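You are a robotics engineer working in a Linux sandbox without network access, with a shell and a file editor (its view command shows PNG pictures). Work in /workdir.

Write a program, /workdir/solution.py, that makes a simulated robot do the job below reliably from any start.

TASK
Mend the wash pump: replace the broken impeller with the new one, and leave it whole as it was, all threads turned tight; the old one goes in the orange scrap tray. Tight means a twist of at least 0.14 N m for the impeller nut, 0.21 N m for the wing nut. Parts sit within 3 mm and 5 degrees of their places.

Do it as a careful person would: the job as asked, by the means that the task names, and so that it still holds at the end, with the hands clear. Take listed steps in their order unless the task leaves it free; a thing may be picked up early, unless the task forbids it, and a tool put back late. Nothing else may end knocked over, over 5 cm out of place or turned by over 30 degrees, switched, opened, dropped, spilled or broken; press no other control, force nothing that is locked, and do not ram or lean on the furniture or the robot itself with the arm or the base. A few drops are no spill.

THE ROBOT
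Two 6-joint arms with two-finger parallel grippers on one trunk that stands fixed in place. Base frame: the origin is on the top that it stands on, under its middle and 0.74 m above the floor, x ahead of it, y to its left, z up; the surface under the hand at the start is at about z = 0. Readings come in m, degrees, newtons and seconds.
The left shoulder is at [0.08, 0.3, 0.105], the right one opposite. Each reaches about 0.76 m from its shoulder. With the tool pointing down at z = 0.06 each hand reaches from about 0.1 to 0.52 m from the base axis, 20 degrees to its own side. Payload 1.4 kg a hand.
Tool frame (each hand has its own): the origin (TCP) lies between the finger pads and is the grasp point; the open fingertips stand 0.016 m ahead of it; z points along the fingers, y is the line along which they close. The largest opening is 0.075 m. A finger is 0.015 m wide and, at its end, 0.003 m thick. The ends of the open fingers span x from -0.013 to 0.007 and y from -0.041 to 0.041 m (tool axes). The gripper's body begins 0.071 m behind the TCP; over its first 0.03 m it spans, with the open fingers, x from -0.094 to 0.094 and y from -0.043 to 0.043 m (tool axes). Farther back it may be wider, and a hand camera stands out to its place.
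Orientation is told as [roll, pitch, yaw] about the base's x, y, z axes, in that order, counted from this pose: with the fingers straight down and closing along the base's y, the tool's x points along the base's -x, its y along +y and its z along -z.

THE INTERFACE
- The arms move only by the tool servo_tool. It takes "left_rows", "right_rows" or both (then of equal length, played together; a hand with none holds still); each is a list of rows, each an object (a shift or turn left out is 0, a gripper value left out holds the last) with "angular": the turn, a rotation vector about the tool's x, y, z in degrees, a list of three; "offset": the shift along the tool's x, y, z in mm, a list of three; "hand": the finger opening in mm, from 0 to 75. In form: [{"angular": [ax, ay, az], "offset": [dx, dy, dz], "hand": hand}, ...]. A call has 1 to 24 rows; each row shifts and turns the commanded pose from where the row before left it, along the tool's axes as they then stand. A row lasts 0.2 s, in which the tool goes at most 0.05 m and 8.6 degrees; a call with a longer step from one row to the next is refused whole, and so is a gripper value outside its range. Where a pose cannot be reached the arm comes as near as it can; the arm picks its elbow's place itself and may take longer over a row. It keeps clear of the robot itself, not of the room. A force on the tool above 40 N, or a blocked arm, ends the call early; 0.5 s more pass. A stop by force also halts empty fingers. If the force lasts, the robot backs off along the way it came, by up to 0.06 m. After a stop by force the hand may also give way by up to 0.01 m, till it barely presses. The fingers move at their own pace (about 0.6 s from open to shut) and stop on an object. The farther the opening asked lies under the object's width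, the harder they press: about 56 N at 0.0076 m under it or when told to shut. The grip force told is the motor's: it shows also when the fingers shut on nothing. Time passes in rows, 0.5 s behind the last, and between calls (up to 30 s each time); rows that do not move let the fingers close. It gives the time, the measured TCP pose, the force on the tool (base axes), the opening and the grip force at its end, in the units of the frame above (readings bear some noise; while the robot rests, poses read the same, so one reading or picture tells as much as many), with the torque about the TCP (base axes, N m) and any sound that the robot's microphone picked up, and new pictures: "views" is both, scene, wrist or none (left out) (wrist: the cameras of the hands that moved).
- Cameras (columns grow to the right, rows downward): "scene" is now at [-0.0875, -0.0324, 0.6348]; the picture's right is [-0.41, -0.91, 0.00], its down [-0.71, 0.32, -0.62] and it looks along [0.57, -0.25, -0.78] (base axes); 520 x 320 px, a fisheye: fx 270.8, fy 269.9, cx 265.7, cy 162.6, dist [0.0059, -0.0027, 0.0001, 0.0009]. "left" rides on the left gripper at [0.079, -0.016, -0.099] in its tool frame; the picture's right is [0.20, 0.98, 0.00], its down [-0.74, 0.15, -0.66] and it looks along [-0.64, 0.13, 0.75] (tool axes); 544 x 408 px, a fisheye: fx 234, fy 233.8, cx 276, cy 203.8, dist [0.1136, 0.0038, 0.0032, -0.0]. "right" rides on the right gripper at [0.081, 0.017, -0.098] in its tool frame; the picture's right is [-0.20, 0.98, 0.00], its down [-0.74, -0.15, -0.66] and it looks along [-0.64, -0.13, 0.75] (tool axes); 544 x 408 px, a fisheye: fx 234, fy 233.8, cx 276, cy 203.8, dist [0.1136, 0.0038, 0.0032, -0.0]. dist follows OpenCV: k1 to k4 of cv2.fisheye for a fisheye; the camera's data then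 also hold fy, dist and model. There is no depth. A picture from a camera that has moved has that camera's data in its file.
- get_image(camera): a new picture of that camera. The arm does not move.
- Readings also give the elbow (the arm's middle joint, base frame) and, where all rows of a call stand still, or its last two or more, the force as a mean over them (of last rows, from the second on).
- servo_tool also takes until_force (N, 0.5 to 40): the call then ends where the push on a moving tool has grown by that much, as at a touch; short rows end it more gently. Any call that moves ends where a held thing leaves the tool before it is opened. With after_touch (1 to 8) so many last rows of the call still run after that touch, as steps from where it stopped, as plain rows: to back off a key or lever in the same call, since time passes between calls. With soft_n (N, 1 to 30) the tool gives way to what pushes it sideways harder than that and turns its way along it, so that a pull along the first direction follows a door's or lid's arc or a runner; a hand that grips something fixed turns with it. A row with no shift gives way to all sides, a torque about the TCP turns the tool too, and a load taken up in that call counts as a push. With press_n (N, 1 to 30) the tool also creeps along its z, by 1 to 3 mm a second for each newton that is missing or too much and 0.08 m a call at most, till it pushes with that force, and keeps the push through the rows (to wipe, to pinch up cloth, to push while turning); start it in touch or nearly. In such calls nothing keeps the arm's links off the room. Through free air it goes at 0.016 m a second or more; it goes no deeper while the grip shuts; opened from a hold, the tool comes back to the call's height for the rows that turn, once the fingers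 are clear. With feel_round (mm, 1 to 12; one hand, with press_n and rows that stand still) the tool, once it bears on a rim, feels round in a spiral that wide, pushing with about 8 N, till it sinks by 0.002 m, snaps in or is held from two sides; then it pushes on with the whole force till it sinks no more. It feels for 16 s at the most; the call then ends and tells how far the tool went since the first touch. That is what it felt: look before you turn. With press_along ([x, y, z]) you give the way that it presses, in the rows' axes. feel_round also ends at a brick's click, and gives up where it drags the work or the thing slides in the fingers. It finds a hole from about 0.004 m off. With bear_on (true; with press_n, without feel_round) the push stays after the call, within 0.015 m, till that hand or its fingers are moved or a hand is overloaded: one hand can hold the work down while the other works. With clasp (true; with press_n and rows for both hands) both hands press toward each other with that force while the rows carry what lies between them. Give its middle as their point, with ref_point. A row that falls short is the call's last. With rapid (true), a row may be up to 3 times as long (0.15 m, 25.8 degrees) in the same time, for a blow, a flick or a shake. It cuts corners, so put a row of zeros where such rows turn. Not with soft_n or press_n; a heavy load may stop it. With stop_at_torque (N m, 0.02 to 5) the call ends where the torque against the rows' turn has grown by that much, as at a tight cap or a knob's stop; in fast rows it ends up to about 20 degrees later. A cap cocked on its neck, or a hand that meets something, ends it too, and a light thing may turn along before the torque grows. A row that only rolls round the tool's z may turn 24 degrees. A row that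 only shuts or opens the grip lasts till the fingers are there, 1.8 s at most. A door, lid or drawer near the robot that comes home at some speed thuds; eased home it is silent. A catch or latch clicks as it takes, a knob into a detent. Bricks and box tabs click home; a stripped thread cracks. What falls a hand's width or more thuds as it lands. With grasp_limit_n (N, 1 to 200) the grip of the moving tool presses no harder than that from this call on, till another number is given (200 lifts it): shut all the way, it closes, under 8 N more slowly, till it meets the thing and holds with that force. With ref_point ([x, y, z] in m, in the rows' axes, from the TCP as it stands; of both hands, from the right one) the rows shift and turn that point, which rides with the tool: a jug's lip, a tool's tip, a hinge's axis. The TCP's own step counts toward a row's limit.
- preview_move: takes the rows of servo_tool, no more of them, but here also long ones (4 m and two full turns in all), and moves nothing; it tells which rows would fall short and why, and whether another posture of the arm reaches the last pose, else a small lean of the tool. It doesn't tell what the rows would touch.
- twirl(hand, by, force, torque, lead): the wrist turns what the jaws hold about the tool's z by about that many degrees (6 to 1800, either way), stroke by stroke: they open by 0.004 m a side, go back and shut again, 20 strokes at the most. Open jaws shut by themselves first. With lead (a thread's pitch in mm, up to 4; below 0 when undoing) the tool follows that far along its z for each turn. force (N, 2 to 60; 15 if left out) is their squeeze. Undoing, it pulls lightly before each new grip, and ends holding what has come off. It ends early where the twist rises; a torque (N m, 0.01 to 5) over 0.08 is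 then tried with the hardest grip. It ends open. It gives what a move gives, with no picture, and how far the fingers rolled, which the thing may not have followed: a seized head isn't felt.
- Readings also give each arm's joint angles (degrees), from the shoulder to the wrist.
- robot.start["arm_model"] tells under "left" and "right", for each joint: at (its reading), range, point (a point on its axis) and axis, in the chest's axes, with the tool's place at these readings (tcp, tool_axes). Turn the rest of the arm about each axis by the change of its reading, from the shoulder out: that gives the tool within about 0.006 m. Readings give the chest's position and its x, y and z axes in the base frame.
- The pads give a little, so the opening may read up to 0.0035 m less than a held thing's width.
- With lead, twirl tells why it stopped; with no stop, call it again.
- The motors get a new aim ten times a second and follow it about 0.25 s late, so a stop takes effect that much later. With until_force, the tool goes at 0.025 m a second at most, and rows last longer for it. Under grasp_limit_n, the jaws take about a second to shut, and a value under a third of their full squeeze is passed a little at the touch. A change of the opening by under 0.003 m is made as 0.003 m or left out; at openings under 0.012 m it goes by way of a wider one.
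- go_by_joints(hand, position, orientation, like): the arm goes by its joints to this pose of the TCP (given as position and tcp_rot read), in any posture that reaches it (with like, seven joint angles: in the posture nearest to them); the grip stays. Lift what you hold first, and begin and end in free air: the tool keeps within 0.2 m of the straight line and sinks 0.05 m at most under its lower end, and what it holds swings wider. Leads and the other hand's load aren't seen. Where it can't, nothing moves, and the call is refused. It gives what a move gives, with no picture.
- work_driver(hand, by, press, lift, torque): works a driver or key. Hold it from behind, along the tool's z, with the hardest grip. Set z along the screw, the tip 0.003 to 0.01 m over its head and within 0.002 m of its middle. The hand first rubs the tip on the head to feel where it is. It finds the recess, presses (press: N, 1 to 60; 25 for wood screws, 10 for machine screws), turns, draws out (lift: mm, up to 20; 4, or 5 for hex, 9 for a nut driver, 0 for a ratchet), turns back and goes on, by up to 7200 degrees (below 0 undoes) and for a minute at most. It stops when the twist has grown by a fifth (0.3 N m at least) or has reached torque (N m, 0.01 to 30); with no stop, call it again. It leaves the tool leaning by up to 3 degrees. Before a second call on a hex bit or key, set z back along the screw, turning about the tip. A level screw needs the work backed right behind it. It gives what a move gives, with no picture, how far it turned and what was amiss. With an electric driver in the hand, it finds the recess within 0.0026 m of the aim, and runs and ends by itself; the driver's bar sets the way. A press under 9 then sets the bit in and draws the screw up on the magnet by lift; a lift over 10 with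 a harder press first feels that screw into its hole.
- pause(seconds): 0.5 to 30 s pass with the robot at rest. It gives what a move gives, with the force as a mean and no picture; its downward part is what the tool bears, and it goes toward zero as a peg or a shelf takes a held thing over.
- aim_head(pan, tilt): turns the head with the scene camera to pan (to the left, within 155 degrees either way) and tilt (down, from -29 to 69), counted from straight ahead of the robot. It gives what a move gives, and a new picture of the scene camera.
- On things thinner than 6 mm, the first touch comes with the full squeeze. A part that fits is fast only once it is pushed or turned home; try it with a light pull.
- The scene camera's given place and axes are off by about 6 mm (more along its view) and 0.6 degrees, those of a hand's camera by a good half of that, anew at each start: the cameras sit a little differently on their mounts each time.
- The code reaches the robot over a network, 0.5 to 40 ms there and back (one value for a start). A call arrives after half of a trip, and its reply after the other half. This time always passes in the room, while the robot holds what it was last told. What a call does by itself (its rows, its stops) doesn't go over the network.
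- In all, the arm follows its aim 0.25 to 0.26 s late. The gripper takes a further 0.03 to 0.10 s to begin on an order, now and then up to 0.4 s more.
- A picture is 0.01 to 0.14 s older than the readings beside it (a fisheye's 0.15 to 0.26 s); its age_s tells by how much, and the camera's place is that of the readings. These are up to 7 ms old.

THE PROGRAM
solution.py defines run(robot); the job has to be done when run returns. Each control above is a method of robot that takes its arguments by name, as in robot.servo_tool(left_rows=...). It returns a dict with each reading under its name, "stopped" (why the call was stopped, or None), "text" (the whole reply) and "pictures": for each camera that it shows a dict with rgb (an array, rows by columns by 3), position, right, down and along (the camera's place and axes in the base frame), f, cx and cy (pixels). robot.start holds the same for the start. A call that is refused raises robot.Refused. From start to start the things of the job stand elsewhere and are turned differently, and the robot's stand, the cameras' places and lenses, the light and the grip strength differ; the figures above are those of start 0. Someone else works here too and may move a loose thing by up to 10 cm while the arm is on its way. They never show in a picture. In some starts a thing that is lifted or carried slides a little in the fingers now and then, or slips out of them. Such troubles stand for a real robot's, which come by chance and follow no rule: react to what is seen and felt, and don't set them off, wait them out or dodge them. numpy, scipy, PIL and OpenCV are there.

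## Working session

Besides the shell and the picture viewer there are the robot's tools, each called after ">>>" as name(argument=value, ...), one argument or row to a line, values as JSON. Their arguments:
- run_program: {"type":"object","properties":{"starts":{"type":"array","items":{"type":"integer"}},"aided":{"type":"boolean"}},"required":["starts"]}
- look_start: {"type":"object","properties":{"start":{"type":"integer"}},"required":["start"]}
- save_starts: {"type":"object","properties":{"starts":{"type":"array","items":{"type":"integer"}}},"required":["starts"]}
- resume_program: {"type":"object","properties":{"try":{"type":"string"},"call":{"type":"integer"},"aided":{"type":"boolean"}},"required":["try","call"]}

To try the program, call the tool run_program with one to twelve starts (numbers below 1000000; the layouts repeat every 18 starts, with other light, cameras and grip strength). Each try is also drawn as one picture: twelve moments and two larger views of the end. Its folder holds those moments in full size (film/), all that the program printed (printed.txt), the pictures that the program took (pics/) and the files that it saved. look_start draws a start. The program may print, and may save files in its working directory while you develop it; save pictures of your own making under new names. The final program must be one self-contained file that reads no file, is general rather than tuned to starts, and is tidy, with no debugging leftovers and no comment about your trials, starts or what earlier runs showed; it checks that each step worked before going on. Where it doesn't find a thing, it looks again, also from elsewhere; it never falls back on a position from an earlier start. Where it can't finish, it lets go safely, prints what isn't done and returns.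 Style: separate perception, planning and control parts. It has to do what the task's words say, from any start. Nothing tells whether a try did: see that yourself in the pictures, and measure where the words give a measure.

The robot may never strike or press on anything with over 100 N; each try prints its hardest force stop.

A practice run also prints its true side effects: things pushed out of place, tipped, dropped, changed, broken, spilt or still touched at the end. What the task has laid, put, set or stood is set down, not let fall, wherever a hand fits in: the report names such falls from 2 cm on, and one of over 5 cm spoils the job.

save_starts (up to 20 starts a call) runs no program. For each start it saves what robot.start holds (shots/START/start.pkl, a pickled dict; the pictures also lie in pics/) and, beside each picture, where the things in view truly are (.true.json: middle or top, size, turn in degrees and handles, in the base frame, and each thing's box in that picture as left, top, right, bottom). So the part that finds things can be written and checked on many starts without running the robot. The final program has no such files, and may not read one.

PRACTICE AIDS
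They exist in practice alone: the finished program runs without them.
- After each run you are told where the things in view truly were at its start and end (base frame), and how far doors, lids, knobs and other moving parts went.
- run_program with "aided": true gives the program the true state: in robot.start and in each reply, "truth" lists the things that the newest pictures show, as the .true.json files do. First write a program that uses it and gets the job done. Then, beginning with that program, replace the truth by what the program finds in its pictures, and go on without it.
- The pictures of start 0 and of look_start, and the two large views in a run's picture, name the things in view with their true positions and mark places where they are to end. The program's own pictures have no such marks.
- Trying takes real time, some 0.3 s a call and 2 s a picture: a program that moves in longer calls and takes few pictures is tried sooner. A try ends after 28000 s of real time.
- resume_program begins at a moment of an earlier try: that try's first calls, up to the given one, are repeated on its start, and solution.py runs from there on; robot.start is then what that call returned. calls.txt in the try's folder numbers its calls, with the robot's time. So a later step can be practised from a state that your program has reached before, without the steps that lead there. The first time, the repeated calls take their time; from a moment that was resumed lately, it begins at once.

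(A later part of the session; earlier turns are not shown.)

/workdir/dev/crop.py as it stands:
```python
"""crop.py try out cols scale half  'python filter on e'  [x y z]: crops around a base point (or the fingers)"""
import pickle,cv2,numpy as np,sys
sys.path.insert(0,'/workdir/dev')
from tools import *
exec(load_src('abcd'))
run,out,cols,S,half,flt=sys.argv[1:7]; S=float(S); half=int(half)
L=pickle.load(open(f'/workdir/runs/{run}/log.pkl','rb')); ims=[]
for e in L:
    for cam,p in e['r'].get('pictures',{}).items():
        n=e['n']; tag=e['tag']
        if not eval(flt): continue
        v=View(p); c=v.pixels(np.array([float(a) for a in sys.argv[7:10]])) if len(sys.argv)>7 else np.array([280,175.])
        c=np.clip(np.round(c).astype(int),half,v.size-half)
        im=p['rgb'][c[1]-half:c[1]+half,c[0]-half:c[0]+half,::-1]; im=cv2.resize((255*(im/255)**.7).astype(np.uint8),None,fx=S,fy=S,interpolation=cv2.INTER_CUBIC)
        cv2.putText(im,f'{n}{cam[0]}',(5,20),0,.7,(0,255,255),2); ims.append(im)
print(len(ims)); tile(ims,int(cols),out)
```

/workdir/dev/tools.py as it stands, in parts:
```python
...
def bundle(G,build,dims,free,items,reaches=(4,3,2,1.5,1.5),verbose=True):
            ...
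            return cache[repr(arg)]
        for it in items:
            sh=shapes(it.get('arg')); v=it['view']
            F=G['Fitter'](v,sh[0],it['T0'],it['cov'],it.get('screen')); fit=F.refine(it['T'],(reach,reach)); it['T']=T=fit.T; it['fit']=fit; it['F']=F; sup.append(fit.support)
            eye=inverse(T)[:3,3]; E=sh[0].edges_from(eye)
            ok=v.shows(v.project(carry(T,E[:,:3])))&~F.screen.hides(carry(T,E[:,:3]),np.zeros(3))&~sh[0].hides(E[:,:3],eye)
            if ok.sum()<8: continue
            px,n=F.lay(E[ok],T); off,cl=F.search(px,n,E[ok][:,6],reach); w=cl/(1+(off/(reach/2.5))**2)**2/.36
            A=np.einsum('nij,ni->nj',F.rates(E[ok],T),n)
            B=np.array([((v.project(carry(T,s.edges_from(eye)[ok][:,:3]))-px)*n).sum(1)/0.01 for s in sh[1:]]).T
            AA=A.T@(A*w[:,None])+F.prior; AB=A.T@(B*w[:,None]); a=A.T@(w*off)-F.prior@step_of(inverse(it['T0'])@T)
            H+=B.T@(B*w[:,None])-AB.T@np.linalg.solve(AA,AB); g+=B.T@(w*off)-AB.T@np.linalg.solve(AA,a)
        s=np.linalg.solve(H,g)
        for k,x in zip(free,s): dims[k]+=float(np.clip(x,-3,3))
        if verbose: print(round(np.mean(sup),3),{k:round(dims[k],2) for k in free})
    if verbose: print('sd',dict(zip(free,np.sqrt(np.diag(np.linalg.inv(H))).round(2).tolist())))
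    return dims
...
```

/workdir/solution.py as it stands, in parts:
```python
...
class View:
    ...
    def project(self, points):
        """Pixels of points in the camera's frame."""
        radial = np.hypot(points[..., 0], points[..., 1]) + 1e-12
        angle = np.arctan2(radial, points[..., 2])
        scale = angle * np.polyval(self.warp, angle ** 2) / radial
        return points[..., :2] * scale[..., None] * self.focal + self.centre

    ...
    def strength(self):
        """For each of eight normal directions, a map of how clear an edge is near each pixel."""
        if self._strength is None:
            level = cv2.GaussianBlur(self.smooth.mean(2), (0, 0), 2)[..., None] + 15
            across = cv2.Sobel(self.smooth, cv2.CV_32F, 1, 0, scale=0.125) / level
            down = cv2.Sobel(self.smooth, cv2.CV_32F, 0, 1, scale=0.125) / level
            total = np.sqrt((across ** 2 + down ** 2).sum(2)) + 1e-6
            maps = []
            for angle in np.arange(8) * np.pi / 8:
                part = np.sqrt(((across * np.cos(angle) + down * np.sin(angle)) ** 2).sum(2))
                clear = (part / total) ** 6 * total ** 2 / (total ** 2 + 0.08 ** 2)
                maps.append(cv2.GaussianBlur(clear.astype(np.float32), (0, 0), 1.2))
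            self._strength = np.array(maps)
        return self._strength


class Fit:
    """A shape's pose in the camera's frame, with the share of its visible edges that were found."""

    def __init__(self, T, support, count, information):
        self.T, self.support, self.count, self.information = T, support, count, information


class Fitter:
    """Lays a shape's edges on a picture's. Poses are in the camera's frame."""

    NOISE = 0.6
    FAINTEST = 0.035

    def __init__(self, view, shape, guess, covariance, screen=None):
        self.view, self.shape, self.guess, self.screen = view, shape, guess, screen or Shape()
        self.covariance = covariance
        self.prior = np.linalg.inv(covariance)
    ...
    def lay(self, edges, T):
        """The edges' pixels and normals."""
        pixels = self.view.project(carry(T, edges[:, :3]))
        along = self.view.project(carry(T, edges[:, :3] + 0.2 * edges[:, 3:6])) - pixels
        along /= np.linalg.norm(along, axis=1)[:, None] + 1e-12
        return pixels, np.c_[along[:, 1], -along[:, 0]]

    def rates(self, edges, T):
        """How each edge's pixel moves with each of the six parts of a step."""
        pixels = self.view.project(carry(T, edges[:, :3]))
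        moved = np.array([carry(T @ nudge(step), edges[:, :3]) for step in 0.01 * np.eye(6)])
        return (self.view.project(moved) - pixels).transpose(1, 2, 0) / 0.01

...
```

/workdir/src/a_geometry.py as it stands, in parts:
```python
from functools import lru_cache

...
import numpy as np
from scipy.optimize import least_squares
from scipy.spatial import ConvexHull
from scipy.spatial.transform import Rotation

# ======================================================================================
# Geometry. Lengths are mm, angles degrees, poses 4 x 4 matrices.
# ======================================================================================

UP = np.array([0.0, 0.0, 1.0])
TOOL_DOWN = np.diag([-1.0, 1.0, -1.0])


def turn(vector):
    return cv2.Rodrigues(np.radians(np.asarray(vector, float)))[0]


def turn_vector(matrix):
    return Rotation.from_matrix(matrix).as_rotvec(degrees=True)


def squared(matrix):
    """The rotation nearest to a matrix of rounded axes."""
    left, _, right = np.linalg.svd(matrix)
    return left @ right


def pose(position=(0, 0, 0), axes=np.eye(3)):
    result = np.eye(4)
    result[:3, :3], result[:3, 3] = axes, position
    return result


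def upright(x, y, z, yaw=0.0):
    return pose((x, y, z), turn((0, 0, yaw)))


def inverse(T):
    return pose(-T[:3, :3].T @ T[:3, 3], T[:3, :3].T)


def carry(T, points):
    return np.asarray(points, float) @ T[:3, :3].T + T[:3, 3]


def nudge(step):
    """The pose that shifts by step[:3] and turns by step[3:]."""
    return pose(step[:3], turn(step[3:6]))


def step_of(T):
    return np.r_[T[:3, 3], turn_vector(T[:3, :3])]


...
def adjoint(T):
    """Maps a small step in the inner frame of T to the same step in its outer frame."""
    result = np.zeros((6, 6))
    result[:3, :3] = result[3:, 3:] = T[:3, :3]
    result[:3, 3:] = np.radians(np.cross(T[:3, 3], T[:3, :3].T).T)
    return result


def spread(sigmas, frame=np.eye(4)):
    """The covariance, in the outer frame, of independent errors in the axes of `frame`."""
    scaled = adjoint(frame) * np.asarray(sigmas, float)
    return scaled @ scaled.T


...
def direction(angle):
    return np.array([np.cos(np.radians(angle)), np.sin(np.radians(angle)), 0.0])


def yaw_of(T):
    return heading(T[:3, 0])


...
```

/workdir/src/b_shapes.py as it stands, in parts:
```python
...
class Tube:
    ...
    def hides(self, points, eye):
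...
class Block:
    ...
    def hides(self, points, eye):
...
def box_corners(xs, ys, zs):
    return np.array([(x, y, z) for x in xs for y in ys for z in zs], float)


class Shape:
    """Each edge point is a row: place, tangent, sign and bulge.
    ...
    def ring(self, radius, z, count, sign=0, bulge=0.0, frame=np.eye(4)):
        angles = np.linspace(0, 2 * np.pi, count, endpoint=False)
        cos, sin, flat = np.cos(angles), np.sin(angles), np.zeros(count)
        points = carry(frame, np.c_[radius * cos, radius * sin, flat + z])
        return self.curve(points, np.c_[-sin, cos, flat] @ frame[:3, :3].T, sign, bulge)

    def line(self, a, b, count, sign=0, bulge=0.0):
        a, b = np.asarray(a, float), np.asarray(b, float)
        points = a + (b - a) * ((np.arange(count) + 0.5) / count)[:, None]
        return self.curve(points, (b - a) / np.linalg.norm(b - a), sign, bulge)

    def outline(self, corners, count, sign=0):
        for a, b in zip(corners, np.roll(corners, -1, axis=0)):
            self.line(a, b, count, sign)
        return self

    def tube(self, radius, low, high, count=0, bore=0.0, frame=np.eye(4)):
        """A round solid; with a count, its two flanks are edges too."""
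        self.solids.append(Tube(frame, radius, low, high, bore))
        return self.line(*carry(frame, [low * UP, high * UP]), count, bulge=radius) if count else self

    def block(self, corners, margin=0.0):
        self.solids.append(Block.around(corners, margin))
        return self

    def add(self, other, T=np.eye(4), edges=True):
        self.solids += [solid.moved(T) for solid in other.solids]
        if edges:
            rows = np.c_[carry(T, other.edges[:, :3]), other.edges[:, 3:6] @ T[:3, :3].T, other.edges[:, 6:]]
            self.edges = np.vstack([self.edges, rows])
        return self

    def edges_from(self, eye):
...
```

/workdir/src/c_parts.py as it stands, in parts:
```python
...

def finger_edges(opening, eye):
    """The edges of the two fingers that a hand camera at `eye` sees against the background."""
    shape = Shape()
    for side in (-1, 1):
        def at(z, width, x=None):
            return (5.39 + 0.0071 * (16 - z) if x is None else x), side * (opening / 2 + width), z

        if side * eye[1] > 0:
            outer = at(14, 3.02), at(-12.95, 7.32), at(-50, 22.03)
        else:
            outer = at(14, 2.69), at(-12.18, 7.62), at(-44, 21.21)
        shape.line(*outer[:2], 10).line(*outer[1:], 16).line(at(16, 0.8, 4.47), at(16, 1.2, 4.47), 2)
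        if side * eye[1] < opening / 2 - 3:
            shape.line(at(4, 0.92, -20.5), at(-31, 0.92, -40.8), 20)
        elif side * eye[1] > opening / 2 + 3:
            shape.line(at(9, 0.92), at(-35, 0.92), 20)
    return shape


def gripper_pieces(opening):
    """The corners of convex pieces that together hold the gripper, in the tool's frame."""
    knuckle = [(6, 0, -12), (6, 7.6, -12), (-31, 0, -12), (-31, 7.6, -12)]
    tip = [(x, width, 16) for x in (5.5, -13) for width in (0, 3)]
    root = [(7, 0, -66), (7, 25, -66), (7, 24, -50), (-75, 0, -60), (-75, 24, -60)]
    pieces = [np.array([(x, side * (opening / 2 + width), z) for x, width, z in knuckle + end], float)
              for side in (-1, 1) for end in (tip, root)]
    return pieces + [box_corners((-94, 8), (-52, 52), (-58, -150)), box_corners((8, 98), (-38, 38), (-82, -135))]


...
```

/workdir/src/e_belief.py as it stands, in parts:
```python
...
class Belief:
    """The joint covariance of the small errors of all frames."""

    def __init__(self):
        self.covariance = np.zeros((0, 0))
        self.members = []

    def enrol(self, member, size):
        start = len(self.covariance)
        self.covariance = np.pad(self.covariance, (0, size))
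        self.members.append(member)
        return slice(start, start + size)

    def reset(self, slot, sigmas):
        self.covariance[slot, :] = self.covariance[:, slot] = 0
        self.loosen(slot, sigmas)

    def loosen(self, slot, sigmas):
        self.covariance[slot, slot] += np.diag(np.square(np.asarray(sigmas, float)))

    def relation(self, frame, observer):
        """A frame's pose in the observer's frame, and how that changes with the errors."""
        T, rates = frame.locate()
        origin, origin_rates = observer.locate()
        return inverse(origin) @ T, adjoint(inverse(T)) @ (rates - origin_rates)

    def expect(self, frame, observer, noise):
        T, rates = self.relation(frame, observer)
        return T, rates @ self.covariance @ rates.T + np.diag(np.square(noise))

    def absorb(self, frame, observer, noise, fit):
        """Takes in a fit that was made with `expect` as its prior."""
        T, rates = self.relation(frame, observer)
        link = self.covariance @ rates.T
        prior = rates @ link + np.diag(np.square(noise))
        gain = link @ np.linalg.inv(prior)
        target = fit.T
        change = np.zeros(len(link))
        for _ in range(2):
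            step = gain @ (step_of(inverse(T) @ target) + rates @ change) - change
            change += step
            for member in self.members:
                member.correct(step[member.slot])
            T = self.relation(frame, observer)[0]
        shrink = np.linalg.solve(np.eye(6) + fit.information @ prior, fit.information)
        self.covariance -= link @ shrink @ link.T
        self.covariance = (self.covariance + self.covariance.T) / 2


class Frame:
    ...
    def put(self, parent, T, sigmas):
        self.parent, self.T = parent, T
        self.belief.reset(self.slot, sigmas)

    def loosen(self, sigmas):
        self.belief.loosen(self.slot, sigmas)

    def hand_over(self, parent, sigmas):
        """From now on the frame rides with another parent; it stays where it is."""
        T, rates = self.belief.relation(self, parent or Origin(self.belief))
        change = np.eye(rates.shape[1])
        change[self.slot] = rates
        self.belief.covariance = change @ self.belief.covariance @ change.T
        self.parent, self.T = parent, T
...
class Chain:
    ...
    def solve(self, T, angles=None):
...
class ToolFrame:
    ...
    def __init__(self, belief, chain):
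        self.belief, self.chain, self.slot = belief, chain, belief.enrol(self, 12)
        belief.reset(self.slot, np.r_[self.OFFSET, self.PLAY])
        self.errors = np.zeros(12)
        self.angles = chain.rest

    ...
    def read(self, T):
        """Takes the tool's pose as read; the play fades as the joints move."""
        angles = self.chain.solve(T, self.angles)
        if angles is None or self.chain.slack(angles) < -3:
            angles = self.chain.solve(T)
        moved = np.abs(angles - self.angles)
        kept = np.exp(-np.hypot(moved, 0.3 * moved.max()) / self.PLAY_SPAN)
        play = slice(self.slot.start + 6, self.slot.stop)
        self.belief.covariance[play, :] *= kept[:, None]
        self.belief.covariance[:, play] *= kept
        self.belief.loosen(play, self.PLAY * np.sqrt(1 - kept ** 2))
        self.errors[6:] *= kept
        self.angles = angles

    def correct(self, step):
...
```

View /workdir/v/a.png

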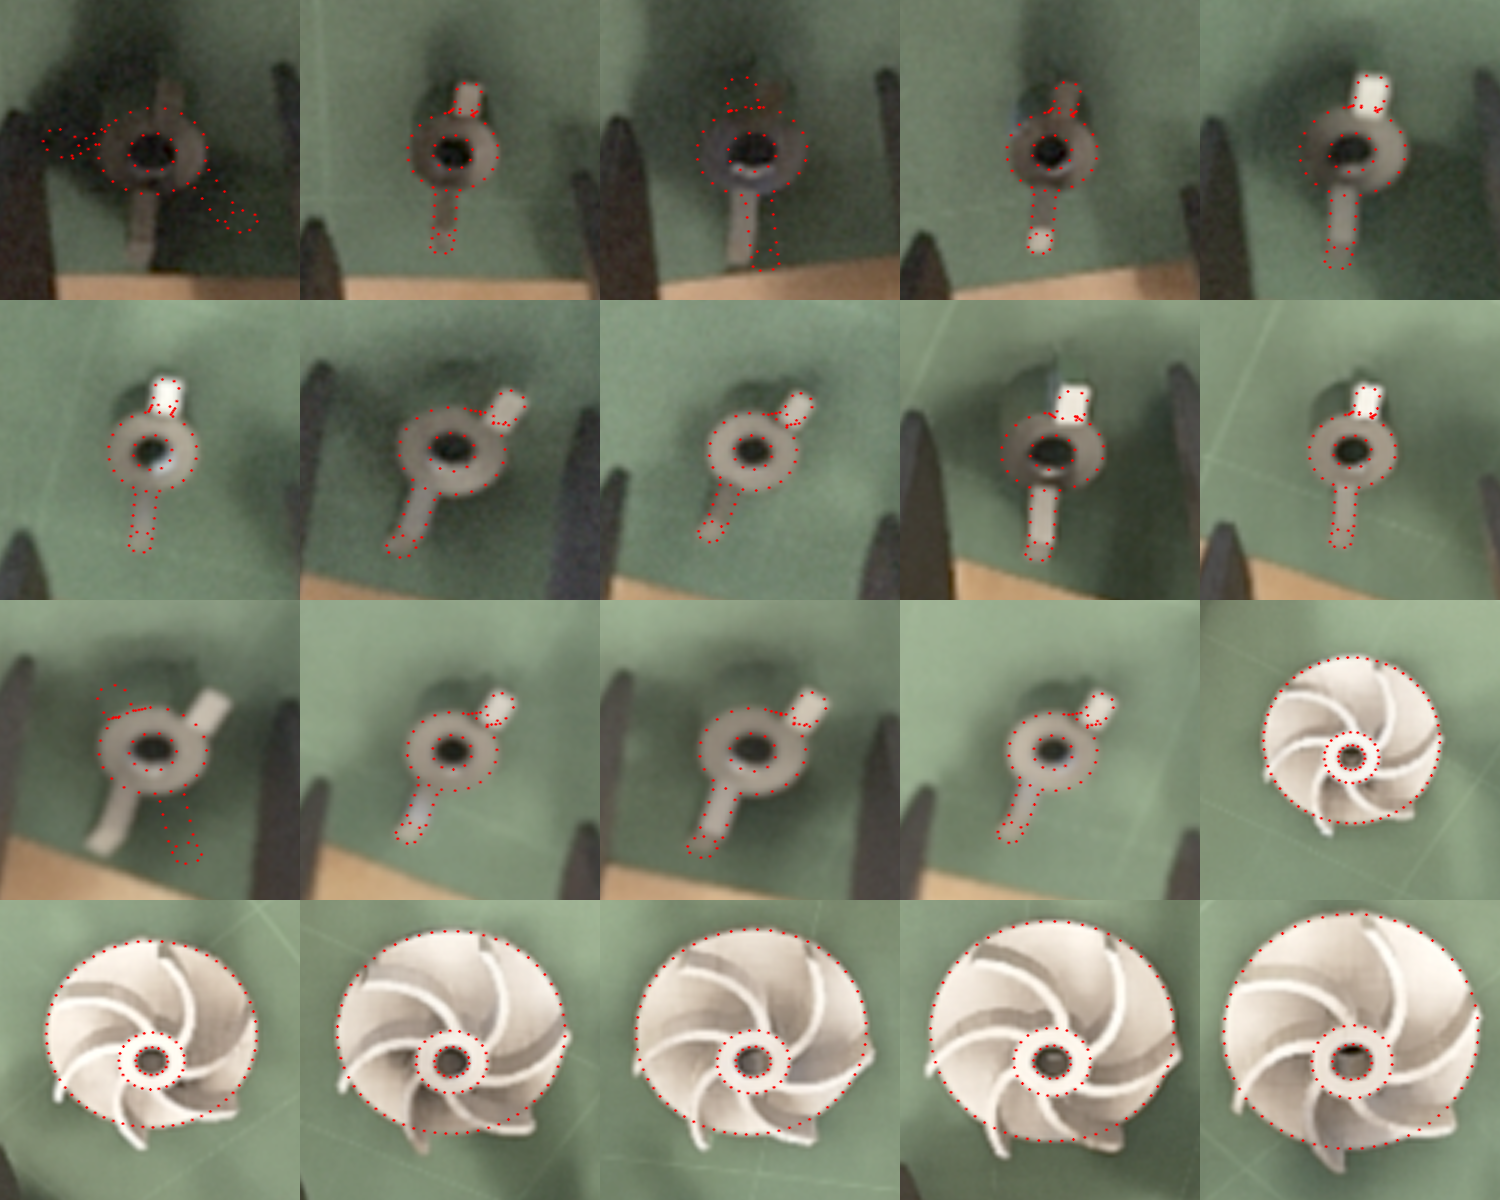

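```bash
cd /workdir; python3 - <<'E'
p='/workdir/src/c_parts.py'; s=open(p).read()
i=s.index('def finger_edges'); j=s.index('def gripper_pieces')
fingers=s[i:j]
new='''# ======================================================================================
# Perception: the parts, each in a frame under the middle of its foot
# ======================================================================================

BOARD = 8.0           # the parts board's top, above the robot's base
TRAY_FLOOR = 4.0      # above the tray's foot
PLATE = 66.0          # this and the heights below are above the motor's foot
IMPELLER_SEAT = 70.0
CAP_SEAT = 83.0
SHAFT_TOP = 95.0
WING_SEAT = 102.0
STUD_TOP = 113.0
STUDS = [60.0 * direction(angle) for angle in (0, 125, -125)]


def motor_shape():
    shape = Shape().ring(72, 64.8, 90).ring(72, 59.6, 60).tube(71.6, 59.9, 64.5).ring(40.55, 69.3, 48, bulge=1.4)
    shape.block(box_corners((-60, 60), (-60, 60), (0, 3))).block(box_corners((-40, 40), (-55, 55), (0, 55)))
    for stud in map(pose, STUDS):
        shape.tube(2.64, 68, 101, 8, frame=stud).tube(3.1, 102, 108, 2, frame=stud)
        shape.tube(2.1, 108.5, STUD_TOP, 2, frame=stud).ring(1.95, 113.4, 8, frame=stud)
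    return shape.tube(3.1, PLATE, SHAFT_TOP)


def housing_shape():
    shape = Shape().ring(47.08, 36.3, 72).tube(47, 0, 36, 5)
    shape.ring(18.76, 60, 48, -1).ring(22.55, 60.25, 40).tube(22.2, 36, 55, 3, bore=18.8).tube(22, 55, 60, bore=18.8)
    spout = pose((0, 0, 18.4), turn((0, -90, 0)))
    shape.tube(13, 47, 74, 8, frame=spout).tube(13.5, 74, 81.4, frame=spout).ring(12.45, 81.7, 20, frame=spout)
    for stud in map(pose, STUDS):
        shape.tube(8.65, 0, 36, 5, frame=stud).ring(8.6, 36.3, 16, 1, frame=stud)
    return shape


def guide_ring_shape():
    shape = Shape().ring(38.07, 21.4, 72).tube(37.8, 0, 21.2, 3, bore=13.6)
    return shape.ring(17.47, 34.25, 40).tube(17.3, 21.2, 34, 2, bore=13.6).ring(13.34, 34, 32, -1)


def impeller_shape():
    shape = Shape().ring(27.15, 2.8, 60, 1).tube(27, 0, 2.6)
    return shape.ring(8.1, 13, 24, 1).tube(7.9, 0, 12.8).ring(3.94, 12.9, 16, -1)


def cap_shape():
    return Shape().ring(10.75, 14.75, 36, 1).tube(11.05, 0, 13.5, 5)


def wing_nut_shape():
    wing = Shape().outline(np.array([(11.8, -1.85, 20), (16, -1.85, 19.5), (16, 1.85, 19.5), (11.8, 1.85, 20)]), 2)
    wing.line((7.4, -1.85, 13.2), (11.8, -1.85, 20), 4).line((7.4, 1.85, 13.2), (11.8, 1.85, 20), 4)
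    wing.block([(x, y, z) for x, z in ((7, 4), (7, 12.5), (12, 19.7), (15.7, 19.3), (15.7, 14)) for y in (-1.6, 1.6)])
    hub = Shape().ring(7.5, 13.05, 20).ring(3.3, 12.9, 10, -1).tube(7.4, 0, 12.8)
    return hub.add(wing).add(wing, upright(0, 0, 0, 180))


def tray_shape():
    shape = Shape().block(box_corners((-55, 55), (-55, 55), (0, TRAY_FLOOR)))
    wall = Shape().line((55, -50, 22), (55, 50, 22), 16).line((55, -50, 0), (55, 50, 0), 16)
    wall.line((52, -48, 22), (52, 48, 22), 8).block(box_corners((52.2, 54.8), (-54.8, 54.8), (0.2, 21.8)))
    for yaw in (0, 90, 180, 270):
        shape.add(wall, upright(0, 0, 0, yaw))
    return shape


@dataclass(frozen=True, eq=False)
class Kind:
    """What a part looks like and how it is held."""

    name: str
    shape: Shape
    radius: float            # of the room it needs on the board
    height: float
    period: float            # the turn after which it looks the same; 0 if it is round
    face: tuple              # radius and height of a ring on its top, where its colour is judged
    warmth: tuple            # the range of log(red / blue) there
    tips: float = 0.0        # how far above its foot the fingertips hold it
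    width: float = 0.0       # the opening that is read when it is held
    gape: float = 0.0        # the opening with which the fingers come
    tight: float = 0.0       # the torque to which it is turned; 0 if it has no thread


MOTOR = Kind('motor', motor_shape(), 86, STUD_TOP, 360, (52, PLATE), (-0.6, 0.8))
TRAY = Kind('scrap tray', tray_shape(), 78, 22, 90, (35, TRAY_FLOOR), (0.8, 9))
HOUSING = Kind('housing', housing_shape(), 82, 60, 360, (35, 36), (-0.5, 0.7), 40, 43.9, 70)
GUIDE_RING = Kind('guide ring', guide_ring_shape(), 38, 34, 0, (28, 22), (-9, -0.15), 25.5, 33.5, 58)
OLD_IMPELLER = Kind('old impeller', impeller_shape(), 27, 13, 0, (19, 4), (0.45, 9), 0.7, 52.9, 70)
NEW_IMPELLER = Kind('new impeller', impeller_shape(), 27, 13, 0, (19, 4), (-0.5, 0.7), 0.7, 52.9, 70)
CAP = Kind('impeller nut', cap_shape(), 11, 15, 0, (6, 15), (0.45, 9), 3, 21, 44, 0.25)
WING_NUT = Kind('wing nut', wing_nut_shape(), 16, 20, 180, (5.5, 13), (-0.7, 0.9), 3.5, 13.4, 42, 0.35)


'''+fingers+'''def gripper_pieces(opening, camera_side):
    """The corners of convex pieces that together hold the gripper, in the tool's frame."""
    knuckle = [(6, 0, -12), (6, 7.6, -12), (-31, 0, -12), (-31, 7.6, -12)]
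    tip = [(x, width, 16) for x in (5.5, -13) for width in (0, 3)]
    root = [(7, 0, -66), (7, 25, -66), (7, 24, -50), (-75, 0, -60), (-75, 24, -60)]
    fingers = [np.array([(x, side * (opening / 2 + width), z) for x, width, z in knuckle + end], float)
               for side in (-1, 1) for end in (tip, root)]
    body = box_corners((-94, 8), (-52, 52), (-58, -150))
    rail = box_corners((-70, 8), (-68 * camera_side, 86 * camera_side), (-75, -150))
    camera = box_corners((8, 98), (-8 * camera_side, 48 * camera_side), (-82, -135))
    return fingers + [body, rail, camera]


@lru_cache(maxsize=None)
def gripper_screen(opening):
    """What the gripper hides from its own camera."""
    shape = Shape()
    for piece in gripper_pieces(opening, 1)[:5]:
        shape.block(piece, 2.0)
    return shape


'''
open(p,'w').write(new)
p='/workdir/src/a_geometry.py'; s=open(p).read()
s=s.replace("from functools import lru_cache","from dataclasses import dataclass\nfrom functools import lru_cache").replace("from scipy.optimize import least_squares\n","")
open(p,'w').write(s)
E
python3 - <<'E'
import pickle,numpy as np
s=pickle.load(open('/workdir/shots/0/start.pkl','rb')); print(np.round(s['arm_model']['right']['axis'],3)); print([k for k in s]); print({k:(v if k!='rgb' else v.shape) for k,v in s['pictures']['scene'].items()})
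E
cd /workdir; python3 dev/crop.py 009_start5 v/a.png 3 2.2 115 "n in (351,355,358,360,374,376)" 250 -260 12
```

```text
[[ 0.     0.     1.   ]
 [-0.003  1.     0.   ]
 [ 0.     0.     0.   ]
 [-0.003  1.     0.   ]
 [-0.003  1.     0.   ]
 [-1.    -0.003 -0.007]
 [ 0.007  0.002 -1.   ]]
['stopped', 'text', 't', 'left_position', 'left_tcp_rot', 'left_wrist_force', 'left_wrist_torque', 'left_opening', 'left_grasp_force', 'left_joint angles', 'left_elbow', 'right_position', 'right_tcp_rot', 'right_wrist_force', 'right_wrist_torque', 'right_opening', 'right_grasp_force', 'right_joint angles', 'right_elbow', 'chest position', 'chest axes', 'head pan, tilt', 'pictures', 'arm_model']
{'position': array([-0.0875, -0.0324,  0.6348]), 'right': array([-0.4076, -0.9132,  0.    ]), 'down': array([-0.7131,  0.3183, -0.6247]), 'along': array([ 0.5704, -0.2546, -0.7809]), 'f': 270.8, 'cx': 265.7, 'cy': 162.6, 'fy': 269.9, 'dist': array([ 0.0059, -0.0027,  0.0001,  0.0009]), 'model': 'fisheye', 'age_s': 0.155, 'rgb': (320, 520, 3)}
4
```

View /workdir/v/a.png

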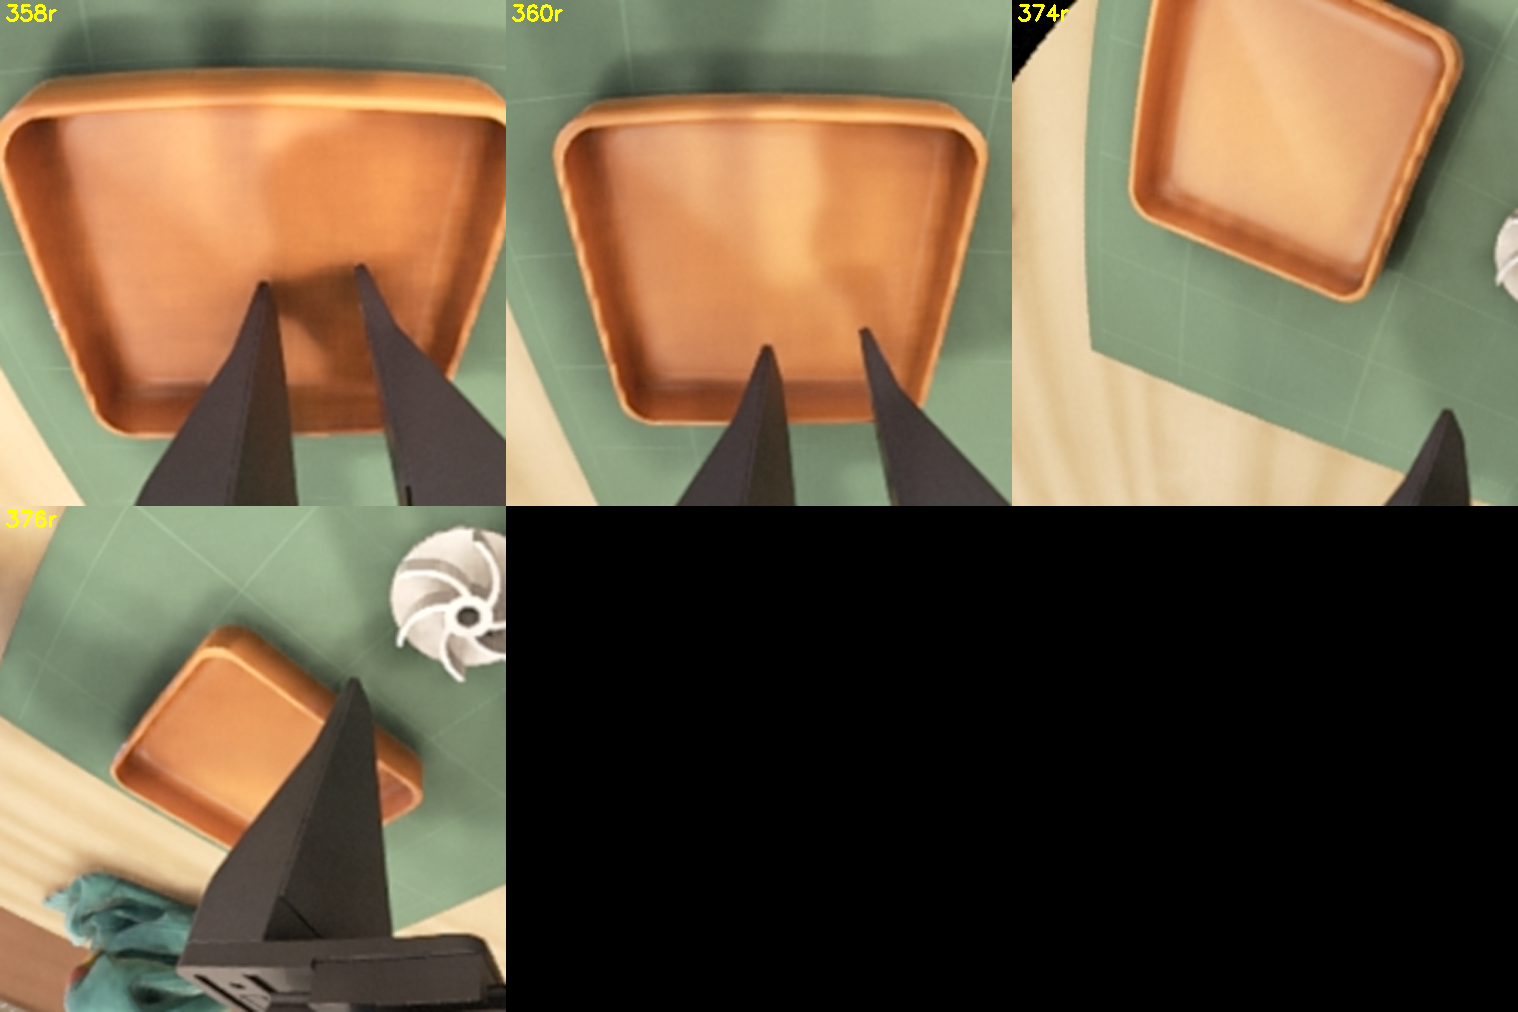

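```bash
cd /workdir; cat > src/d_vision.py <<'E'
# ======================================================================================
# Perception: pictures, and fitting shapes to them
# ======================================================================================

def camera_pose(picture):
    axes = squared(np.array([picture[key] for key in ('right', 'down', 'along')], float).T)
    return pose(np.array(picture['position']) * 1000, axes)


class View:
    """A fisheye picture, the frame of its camera, and the solids of the robot that stand before it."""

    def __init__(self, picture, camera, screen):
        self.camera, self.screen = camera, screen
        self.focal = np.array([picture['f'], picture.get('fy', picture['f'])])
        self.centre = np.array([picture['cx'], picture['cy']])
        self.warp = np.r_[np.array(picture.get('dist', np.zeros(4)))[::-1], 1.0]
        self.rgb = np.asarray(picture['rgb'])[..., :3]
        self.smooth = cv2.GaussianBlur(self.rgb.astype(np.float32), (0, 0), 0.7)
        self.size = np.array(self.rgb.shape[1::-1])

    def project(self, points):
        """Pixels of points in the camera's frame."""
        radial = np.hypot(points[..., 0], points[..., 1]) + 1e-12
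        angle = np.arctan2(radial, points[..., 2])
        scale = angle * np.polyval(self.warp, angle ** 2) / radial
        return points[..., :2] * scale[..., None] * self.focal + self.centre

    def shows(self, points, screen, margin=5):
        """Which points in the camera's frame are in the picture and not behind the screen."""
        pixels = self.project(points)
        inside = ((pixels > margin) & (pixels < self.size - 1 - margin)).all(-1)
        inside &= np.linalg.norm(pixels - self.centre, axis=-1) < 0.515 * self.size[0]
        inside[inside] = ~screen.hides(points[inside], np.zeros(3))
        return inside

    def colours(self, pixels):
        pixels = np.asarray(pixels, np.float32)
        grid = pixels.reshape(len(pixels), -1, 2)
        values = cv2.remap(self.smooth, grid[..., 0], grid[..., 1], cv2.INTER_LINEAR,
                           borderMode=cv2.BORDER_REPLICATE)
        return values.reshape(pixels.shape[:-1] + (3,))

    def tints(self, points):
        """How warm and how green the picture is at points in the camera's frame."""
        red, green, blue = np.log(self.colours(self.project(points)) + 4).T
        return red - blue, green - np.maximum(red, blue)

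    @cached_property
    def strength(self):
        """For each of eight normal directions, a map of how clear an edge is near each pixel."""
        level = cv2.GaussianBlur(self.smooth.mean(2), (0, 0), 2)[..., None] + 30
        across = cv2.Sobel(self.smooth, cv2.CV_32F, 1, 0, scale=0.125) / level
        down = cv2.Sobel(self.smooth, cv2.CV_32F, 0, 1, scale=0.125) / level
        xx, xy, yy = (np.einsum('ijk,ijk->ij', a, b) for a, b in ((across, across), (across, down), (down, down)))
        total = xx + yy + 1e-9
        maps = []
        for angle in np.arange(8) * np.pi / 8:
            cos, sin = float(np.cos(angle)), float(np.sin(angle))
            share = (xx * cos * cos + 2 * xy * cos * sin + yy * sin * sin) / total
            clear = cv2.GaussianBlur(share * share * share * total / (total + 0.06 ** 2), (0, 0), 1.2)
            maps.append(np.pad(clear, Fitter.WIDEST))
        return np.array(maps)


@dataclass
class Fit:
    """A shape's pose in the camera's frame, with the share of its visible edges that were found."""

    T: np.ndarray
    support: float
    count: int
    information: np.ndarray


class Fitter:
    """Lays a shape's edges on a picture's. Poses are in the camera's frame."""

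    NOISE = 0.6
    FAINTEST = 0.03
    WIDEST = 90

    def __init__(self, view, shape, screen, guess, covariance):
        self.view, self.shape, self.screen = view, shape, screen
        self.guess, self.covariance, self.prior = guess, covariance, np.linalg.inv(covariance)

    def visible(self, T):
        eye = inverse(T)[:3, 3]
        edges = self.shape.edges_from(eye)
        edges = edges[self.view.shows(carry(T, edges[:, :3]), self.screen)]
        return edges[~self.shape.hides(edges[:, :3], eye)]

    def lay(self, edges, T):
        """The edges' pixels and normals."""
        pixels = self.view.project(carry(T, edges[:, :3]))
        along = self.view.project(carry(T, edges[:, :3] + 0.2 * edges[:, 3:6])) - pixels
        along /= np.linalg.norm(along, axis=1)[:, None] + 1e-12
        return pixels, np.c_[along[:, 1], -along[:, 0]]

    def cells(self, edges, T):
        """Where the edges lie in the view's maps of strength."""
        pixels, normals = self.lay(edges, T)
        columns, rows = np.round(pixels).astype(int).T + self.WIDEST
        return np.round(np.arctan2(normals[:, 1], normals[:, 0]) * 8 / np.pi).astype(int) % 8, rows, columns

    def rates(self, edges, T):
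        """How each edge's pixel moves with each of the six parts of a step."""
        pixels = self.view.project(carry(T, edges[:, :3]))
        moved = np.array([carry(T @ nudge(step), edges[:, :3]) for step in 0.01 * np.eye(6)])
        return (self.view.project(moved) - pixels).transpose(1, 2, 0) / 0.01

    def search(self, pixels, normals, signs, reach):
        """How far along each normal the clearest edge lies, and how clear it is."""
        steps = np.arange(-reach - 1.5, reach + 1.51, 0.5)
        along = normals[:, ::-1] * [-1, 1]
        line = pixels[:, None] + steps[None, :, None] * normals[:, None]
        profile = sum(self.view.colours(line + side * along[:, None]) for side in (-1.2, 0, 1.2)) / 3
        slope = profile[:, 4:] - profile[:, :-4]
        slope = slope / (2 * profile.mean((1, 2))[:, None, None] + 60)
        size = np.linalg.norm(slope, axis=2)
        size = np.where(slope.sum(2) * signs[:, None] < 0, 0, size)
        steps = steps[3:-3]
        before, here, after = size[:, :-2], size[:, 1:-1], size[:, 2:]
        peaks = np.where((here >= before) & (here >= after), here, 0)
        best = np.argmax(np.sqrt(peaks) * np.exp(-0.5 * (steps / reach) ** 2), axis=1)
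        a, b, c, peak = (values[np.arange(len(pixels)), best] for values in (before, here, after, peaks))
        offset = steps[best] + 0.25 * np.clip((a - c) / (a - 2 * b + c - 1e-9), -1, 1)
        return offset, np.where(peak > self.FAINTEST, peak / (peak + 0.04), 0)

    def refine(self, T, reaches=(3, 2, 1.5, 1.5)):
        support, edges, information = 0.0, [], np.zeros((6, 6))
        for number, reach in enumerate(reaches):
            if number % 2 == 0:
                edges = self.visible(T)
            if len(edges) < 8:
                return Fit(T, 0.0, 0, information)
            pixels, normals = self.lay(edges, T)
            offset, clear = self.search(pixels, normals, edges[:, 6], reach)
            slope = np.einsum('nij,ni->nj', self.rates(edges, T), normals)
            astray = step_of(inverse(self.guess) @ T)
            step = np.zeros(6)
            for width in (reach, reach / 2, reach / 3.5, reach / 3.5):
                weight = clear / (1 + ((offset - slope @ step) / width) ** 2) ** 2 / self.NOISE ** 2
                information = slope.T @ (slope * weight[:, None])
                step = np.linalg.solve(information + self.prior, slope.T @ (weight * offset) - self.prior @ astray)
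            T = T @ nudge(step)
            support = np.mean(np.minimum(clear / 0.7, 1) * np.exp(-0.5 * ((offset - slope @ step) / 0.6) ** 2))
        return Fit(T, support, len(edges), information)

    def starts(self, number):
        """Scores and poses that put the shape where the picture has edges like its own."""
        edges = self.visible(self.guess)
        if len(edges) < 8:
            return []
        mean_rate = self.rates(edges, self.guess).mean(0)
        wander = mean_rate @ self.covariance @ mean_rate.T + np.eye(2)
        reach = np.minimum(3 * np.sqrt(np.diag(wander)) + 2, self.WIDEST).astype(int)
        score = np.zeros(2 * reach[::-1] + 1, np.float32)
        for index, v, u in zip(*self.cells(edges, self.guess)):
            score += self.view.strength[index, v - reach[1]:v + reach[1] + 1, u - reach[0]:u + reach[0] + 1]
        rows, columns = np.nonzero(score >= cv2.dilate(score, np.ones((5, 5))))
        gain = self.covariance @ mean_rate.T @ np.linalg.inv(wander)
        return [(score[rows[i], columns[i]] / (len(edges) + 10), self.guess @ nudge(gain @ ([columns[i], rows[i]] - reach)))
                for i in np.argsort(-score[rows, columns])[:number]]

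    def turns(self, T, period, number=3):
        """The turns about the shape's axis at which its edges meet the picture's best."""
        yaws = np.arange(0, period, 5.0)
        scores = []
        for yaw in yaws:
            candidate = T @ upright(0, 0, 0, yaw)
            edges = self.visible(candidate)
            scores.append(self.view.strength[self.cells(edges, candidate)].sum() / (len(edges) + 10))
        peaks = np.where((scores >= np.roll(scores, 1)) & (scores >= np.roll(scores, -1)), scores, 0)
        return yaws[np.argsort(-peaks)[:number]]

    def merit(self, fit):
        astray = step_of(inverse(self.guess) @ fit.T)
        return fit.support - 0.004 * astray @ self.prior @ astray

    def best(self, number=3):
        fits = [self.refine(T, (5, 4, 3, 2, 1.5, 1.5)) for _, T in self.starts(number)]
        return max([self.refine(self.guess)] + fits, key=self.merit)


E
sed -i 's/from functools import lru_cache/from functools import cached_property, lru_cache/' src/a_geometry.py
python3 - <<'E'
p='/workdir/src/e_belief.py'; s=open(p).read()
s=s.replace('''    def reset(self, slot, sigmas):
        self.covariance[slot, :] = self.covariance[:, slot] = 0
        self.loosen(slot, sigmas)

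    def loosen(self, slot, sigmas):
        self.covariance[slot, slot] += np.diag(np.square(np.asarray(sigmas, float)))
''','''    def remap(self, slot, matrix):
        """The errors in the slot become the matrix times what they were."""
        self.covariance[slot, :] = matrix @ self.covariance[slot, :]
        self.covariance[:, slot] = self.covariance[:, slot] @ matrix.T

    def loosen(self, slot, covariance):
        self.covariance[slot, slot] += covariance
''')
s=s.replace('''    def expect(self, frame, observer, noise):
        T, rates = self.relation(frame, observer)
        return T, rates @ self.covariance @ rates.T + np.diag(np.square(noise))

    def absorb(self, frame, observer, noise, fit):''','''    def expect(self, frame, observer):
        T, rates = self.relation(frame, observer)
        return T, rates @ self.covariance @ rates.T + self.SHAPE_NOISE

    def absorb(self, frame, observer, fit):''')
s=s.replace("prior = rates @ link + np.diag(np.square(noise))","prior = rates @ link + self.SHAPE_NOISE")
s=s.replace('''    """The joint covariance of the small errors of all frames."""
''','''    """The joint covariance of the small errors of all frames."""

    SHAPE_NOISE = spread((0.15, 0.15, 0.15, 0.08, 0.08, 0.12))
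''')
s=s.replace('''        self.parent, self.T = parent, T
        self.belief.reset(self.slot, sigmas)

    def loosen(self, sigmas):
        self.belief.loosen(self.slot, sigmas)
''','''        self.parent, self.T = parent, T
        self.belief.remap(self.slot, np.zeros((6, 6)))
        self.loosen(sigmas)

    def loosen(self, sigmas):
        self.belief.loosen(self.slot, spread(sigmas))

    def displace(self, step):
        """The frame moves by a known step in its own axes."""
        self.T = self.T @ step
        self.belief.remap(self.slot, adjoint(inverse(step)))
''')
s=s.replace("belief.reset(self.slot, np.r_[self.OFFSET, self.PLAY])","belief.loosen(self.slot, np.diag(np.r_[self.OFFSET, self.PLAY] ** 2))\n        self.play = slice(self.slot.start + 6, self.slot.stop)")
s=s.replace('''        play = slice(self.slot.start + 6, self.slot.stop)
        self.belief.covariance[play, :] *= kept[:, None]
        self.belief.covariance[:, play] *= kept
        self.belief.loosen(play, self.PLAY * np.sqrt(1 - kept ** 2))
        self.errors[6:] *= kept
        self.angles = angles
''','''        self.belief.remap(self.play, np.diag(kept))
        self.belief.loosen(self.play, np.diag(self.PLAY ** 2 * (1 - kept ** 2)))
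        self.errors[6:] *= kept
        self.angles = angles

    def strain(self):
        """A force on the tool has come or gone, and the arm bends by more than it reads."""
        self.belief.loosen(self.play, np.diag((2 * self.PLAY) ** 2))
''')
open(p,'w').write(s)
E
git -C /workdir status >/dev/null 2>&1 || (cd /workdir && mkdir -p /workdir/dev/old)
mv src/f_planning.py src/g_planning.py; mv src/g_hand.py src/h_hand.py
cat > src/f_world.py <<'E'
# ======================================================================================
# Perception: the things of the job, how they are followed and how they are found
# ======================================================================================

class Thing(Frame):
    """A thing stands in the base frame, or rides on the pump or in a hand."""

    def __init__(self, belief, kind, seat=None):
        super().__init__(belief)
        self.kind, self.seat = kind, seat
        self.lost = True
        self.landmark = False

    @property
    def held(self):
        return isinstance(self.parent, ToolFrame)

    @property
    def mishap(self):
        """The covariance of a slide in the fingers, or of a small push."""
        if self.held:
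            return spread((2.5, 0.3, 2.5, 1.5, 6, 2), inverse(self.T) @ pose((0, 0, 10)))
        if self.kind is MOTOR:
            return spread((4, 4, 0.3, 0.2, 0.2, 2))
        return spread((5, 5, 2, 2, 2, 6))

    def stand(self):
        """The hand has let it go on something level."""
        self.hand_over(None, (0.5, 0.5, 0.5, 0, 0, 2))
        self.displace(inverse(self.T) @ upright(*self.position, yaw_of(self.T)))
        self.belief.remap(self.slot, np.diag([1.0, 1, 1, 0, 0, 1]))
        self.loosen((0, 0, 0, 0.5, 0.5, 0))


class World:
    SURE = 0.42           # the support from which a fit is believed where the thing was expected
    SURER = 0.5           # the same for a thing that was searched for
    GREEN = 0.06

    def __init__(self):
        self.belief = Belief()
        self.pump, self.tray = Thing(self.belief, MOTOR), Thing(self.belief, TRAY)
        self.housing = Thing(self.belief, HOUSING, pose(PLATE * UP))
        self.ring = Thing(self.belief, GUIDE_RING, pose(PLATE * UP))
        self.cap = Thing(self.belief, CAP, pose(CAP_SEAT * UP))
        self.old = Thing(self.belief, OLD_IMPELLER, pose(IMPELLER_SEAT * UP))
        self.new = Thing(self.belief, NEW_IMPELLER, pose(IMPELLER_SEAT * UP))
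        self.nuts = [Thing(self.belief, WING_NUT, pose(stud + WING_SEAT * UP)) for stud in STUDS]
        fitted = [self.housing, self.ring, self.cap, self.old] + self.nuts
        self.things = [self.pump, self.tray, self.new] + fitted
        for part in fitted:
            part.put(self.pump, part.seat, (0.1, 0.1, 0.1, 0.1, 0.1, 0.1))
            part.lost, part.landmark = False, part.kind is not WING_NUT
        self.cells = np.array([(x, y, BOARD) for x in range(60, 500, 5) for y in range(-640, 641, 5)])
        self.bare = np.zeros(len(self.cells), bool)

    def others(self, thing):
        """The things, apart from one and what rides on it, whose places are known."""
        return [other for other in self.things if thing not in (other, other.parent)
                and not other.lost and not (other.parent is self.pump and self.pump.lost)]

    def looks(self, thing):
        shape = Shape().add(thing.kind.shape)
        for rider in self.things:
            if rider.parent is thing and not rider.lost:
                shape.add(rider.kind.shape, rider.T, rider.landmark)
        return shape

    def screen(self, view, thing=None):
        """All that may hide a thing, in the camera's frame."""
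        screen, back = Shape().add(view.screen), inverse(view.camera.place)
        for other in self.others(thing) if thing else self.others(self):
            screen.add(other.kind.shape, back @ other.place, False)
        return screen

    def has_colour(self, view, kind, T, screen):
        radius, height = kind.face
        points = carry(T, [radius * direction(angle) + height * UP for angle in range(0, 360, 15)])
        points = points[view.shows(points, screen)]
        if len(points) < 4:
            return True
        warmth, greenness = np.median(view.tints(points), axis=1)
        return kind.warmth[0] < warmth < kind.warmth[1] and greenness < self.GREEN

    def see(self, view, thing):
        """Corrects the belief by a picture; tells whether the thing is about where it was expected."""
        shape, screen = self.looks(thing), self.screen(view, thing)
        T, covariance = self.belief.expect(thing, view.camera)
        fit = Fitter(view, shape, screen, T, covariance).best()
        upset = Fitter(view, shape, screen, T, covariance + thing.mishap).best()
        moved = upset.support > max(fit.support + 0.1, self.SURE)
        fit = upset if moved else fit
        if fit.support < self.SURE or not self.has_colour(view, thing.kind, fit.T, screen):
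            return False
        if moved:
            self.belief.loosen(thing.slot, thing.mishap)
        self.belief.absorb(thing, view.camera, fit)
        return True

    def best_turned(self, view, thing, screen, T, covariance):
        """The best fit near a pose, with the thing turned in any way about its axis."""
        shape = self.looks(thing)
        fitter = Fitter(view, shape, screen, T, covariance)
        fit = fitter.refine(T, (5, 4, 3, 2, 1.5, 1.5))
        for yaw in fitter.turns(fit.T, thing.kind.period) if thing.kind.period else ():
            T = fit.T @ upright(0, 0, 0, yaw) if fit is not None else T
            fit = fit
        return fit

E
```

```text
(no output)
```

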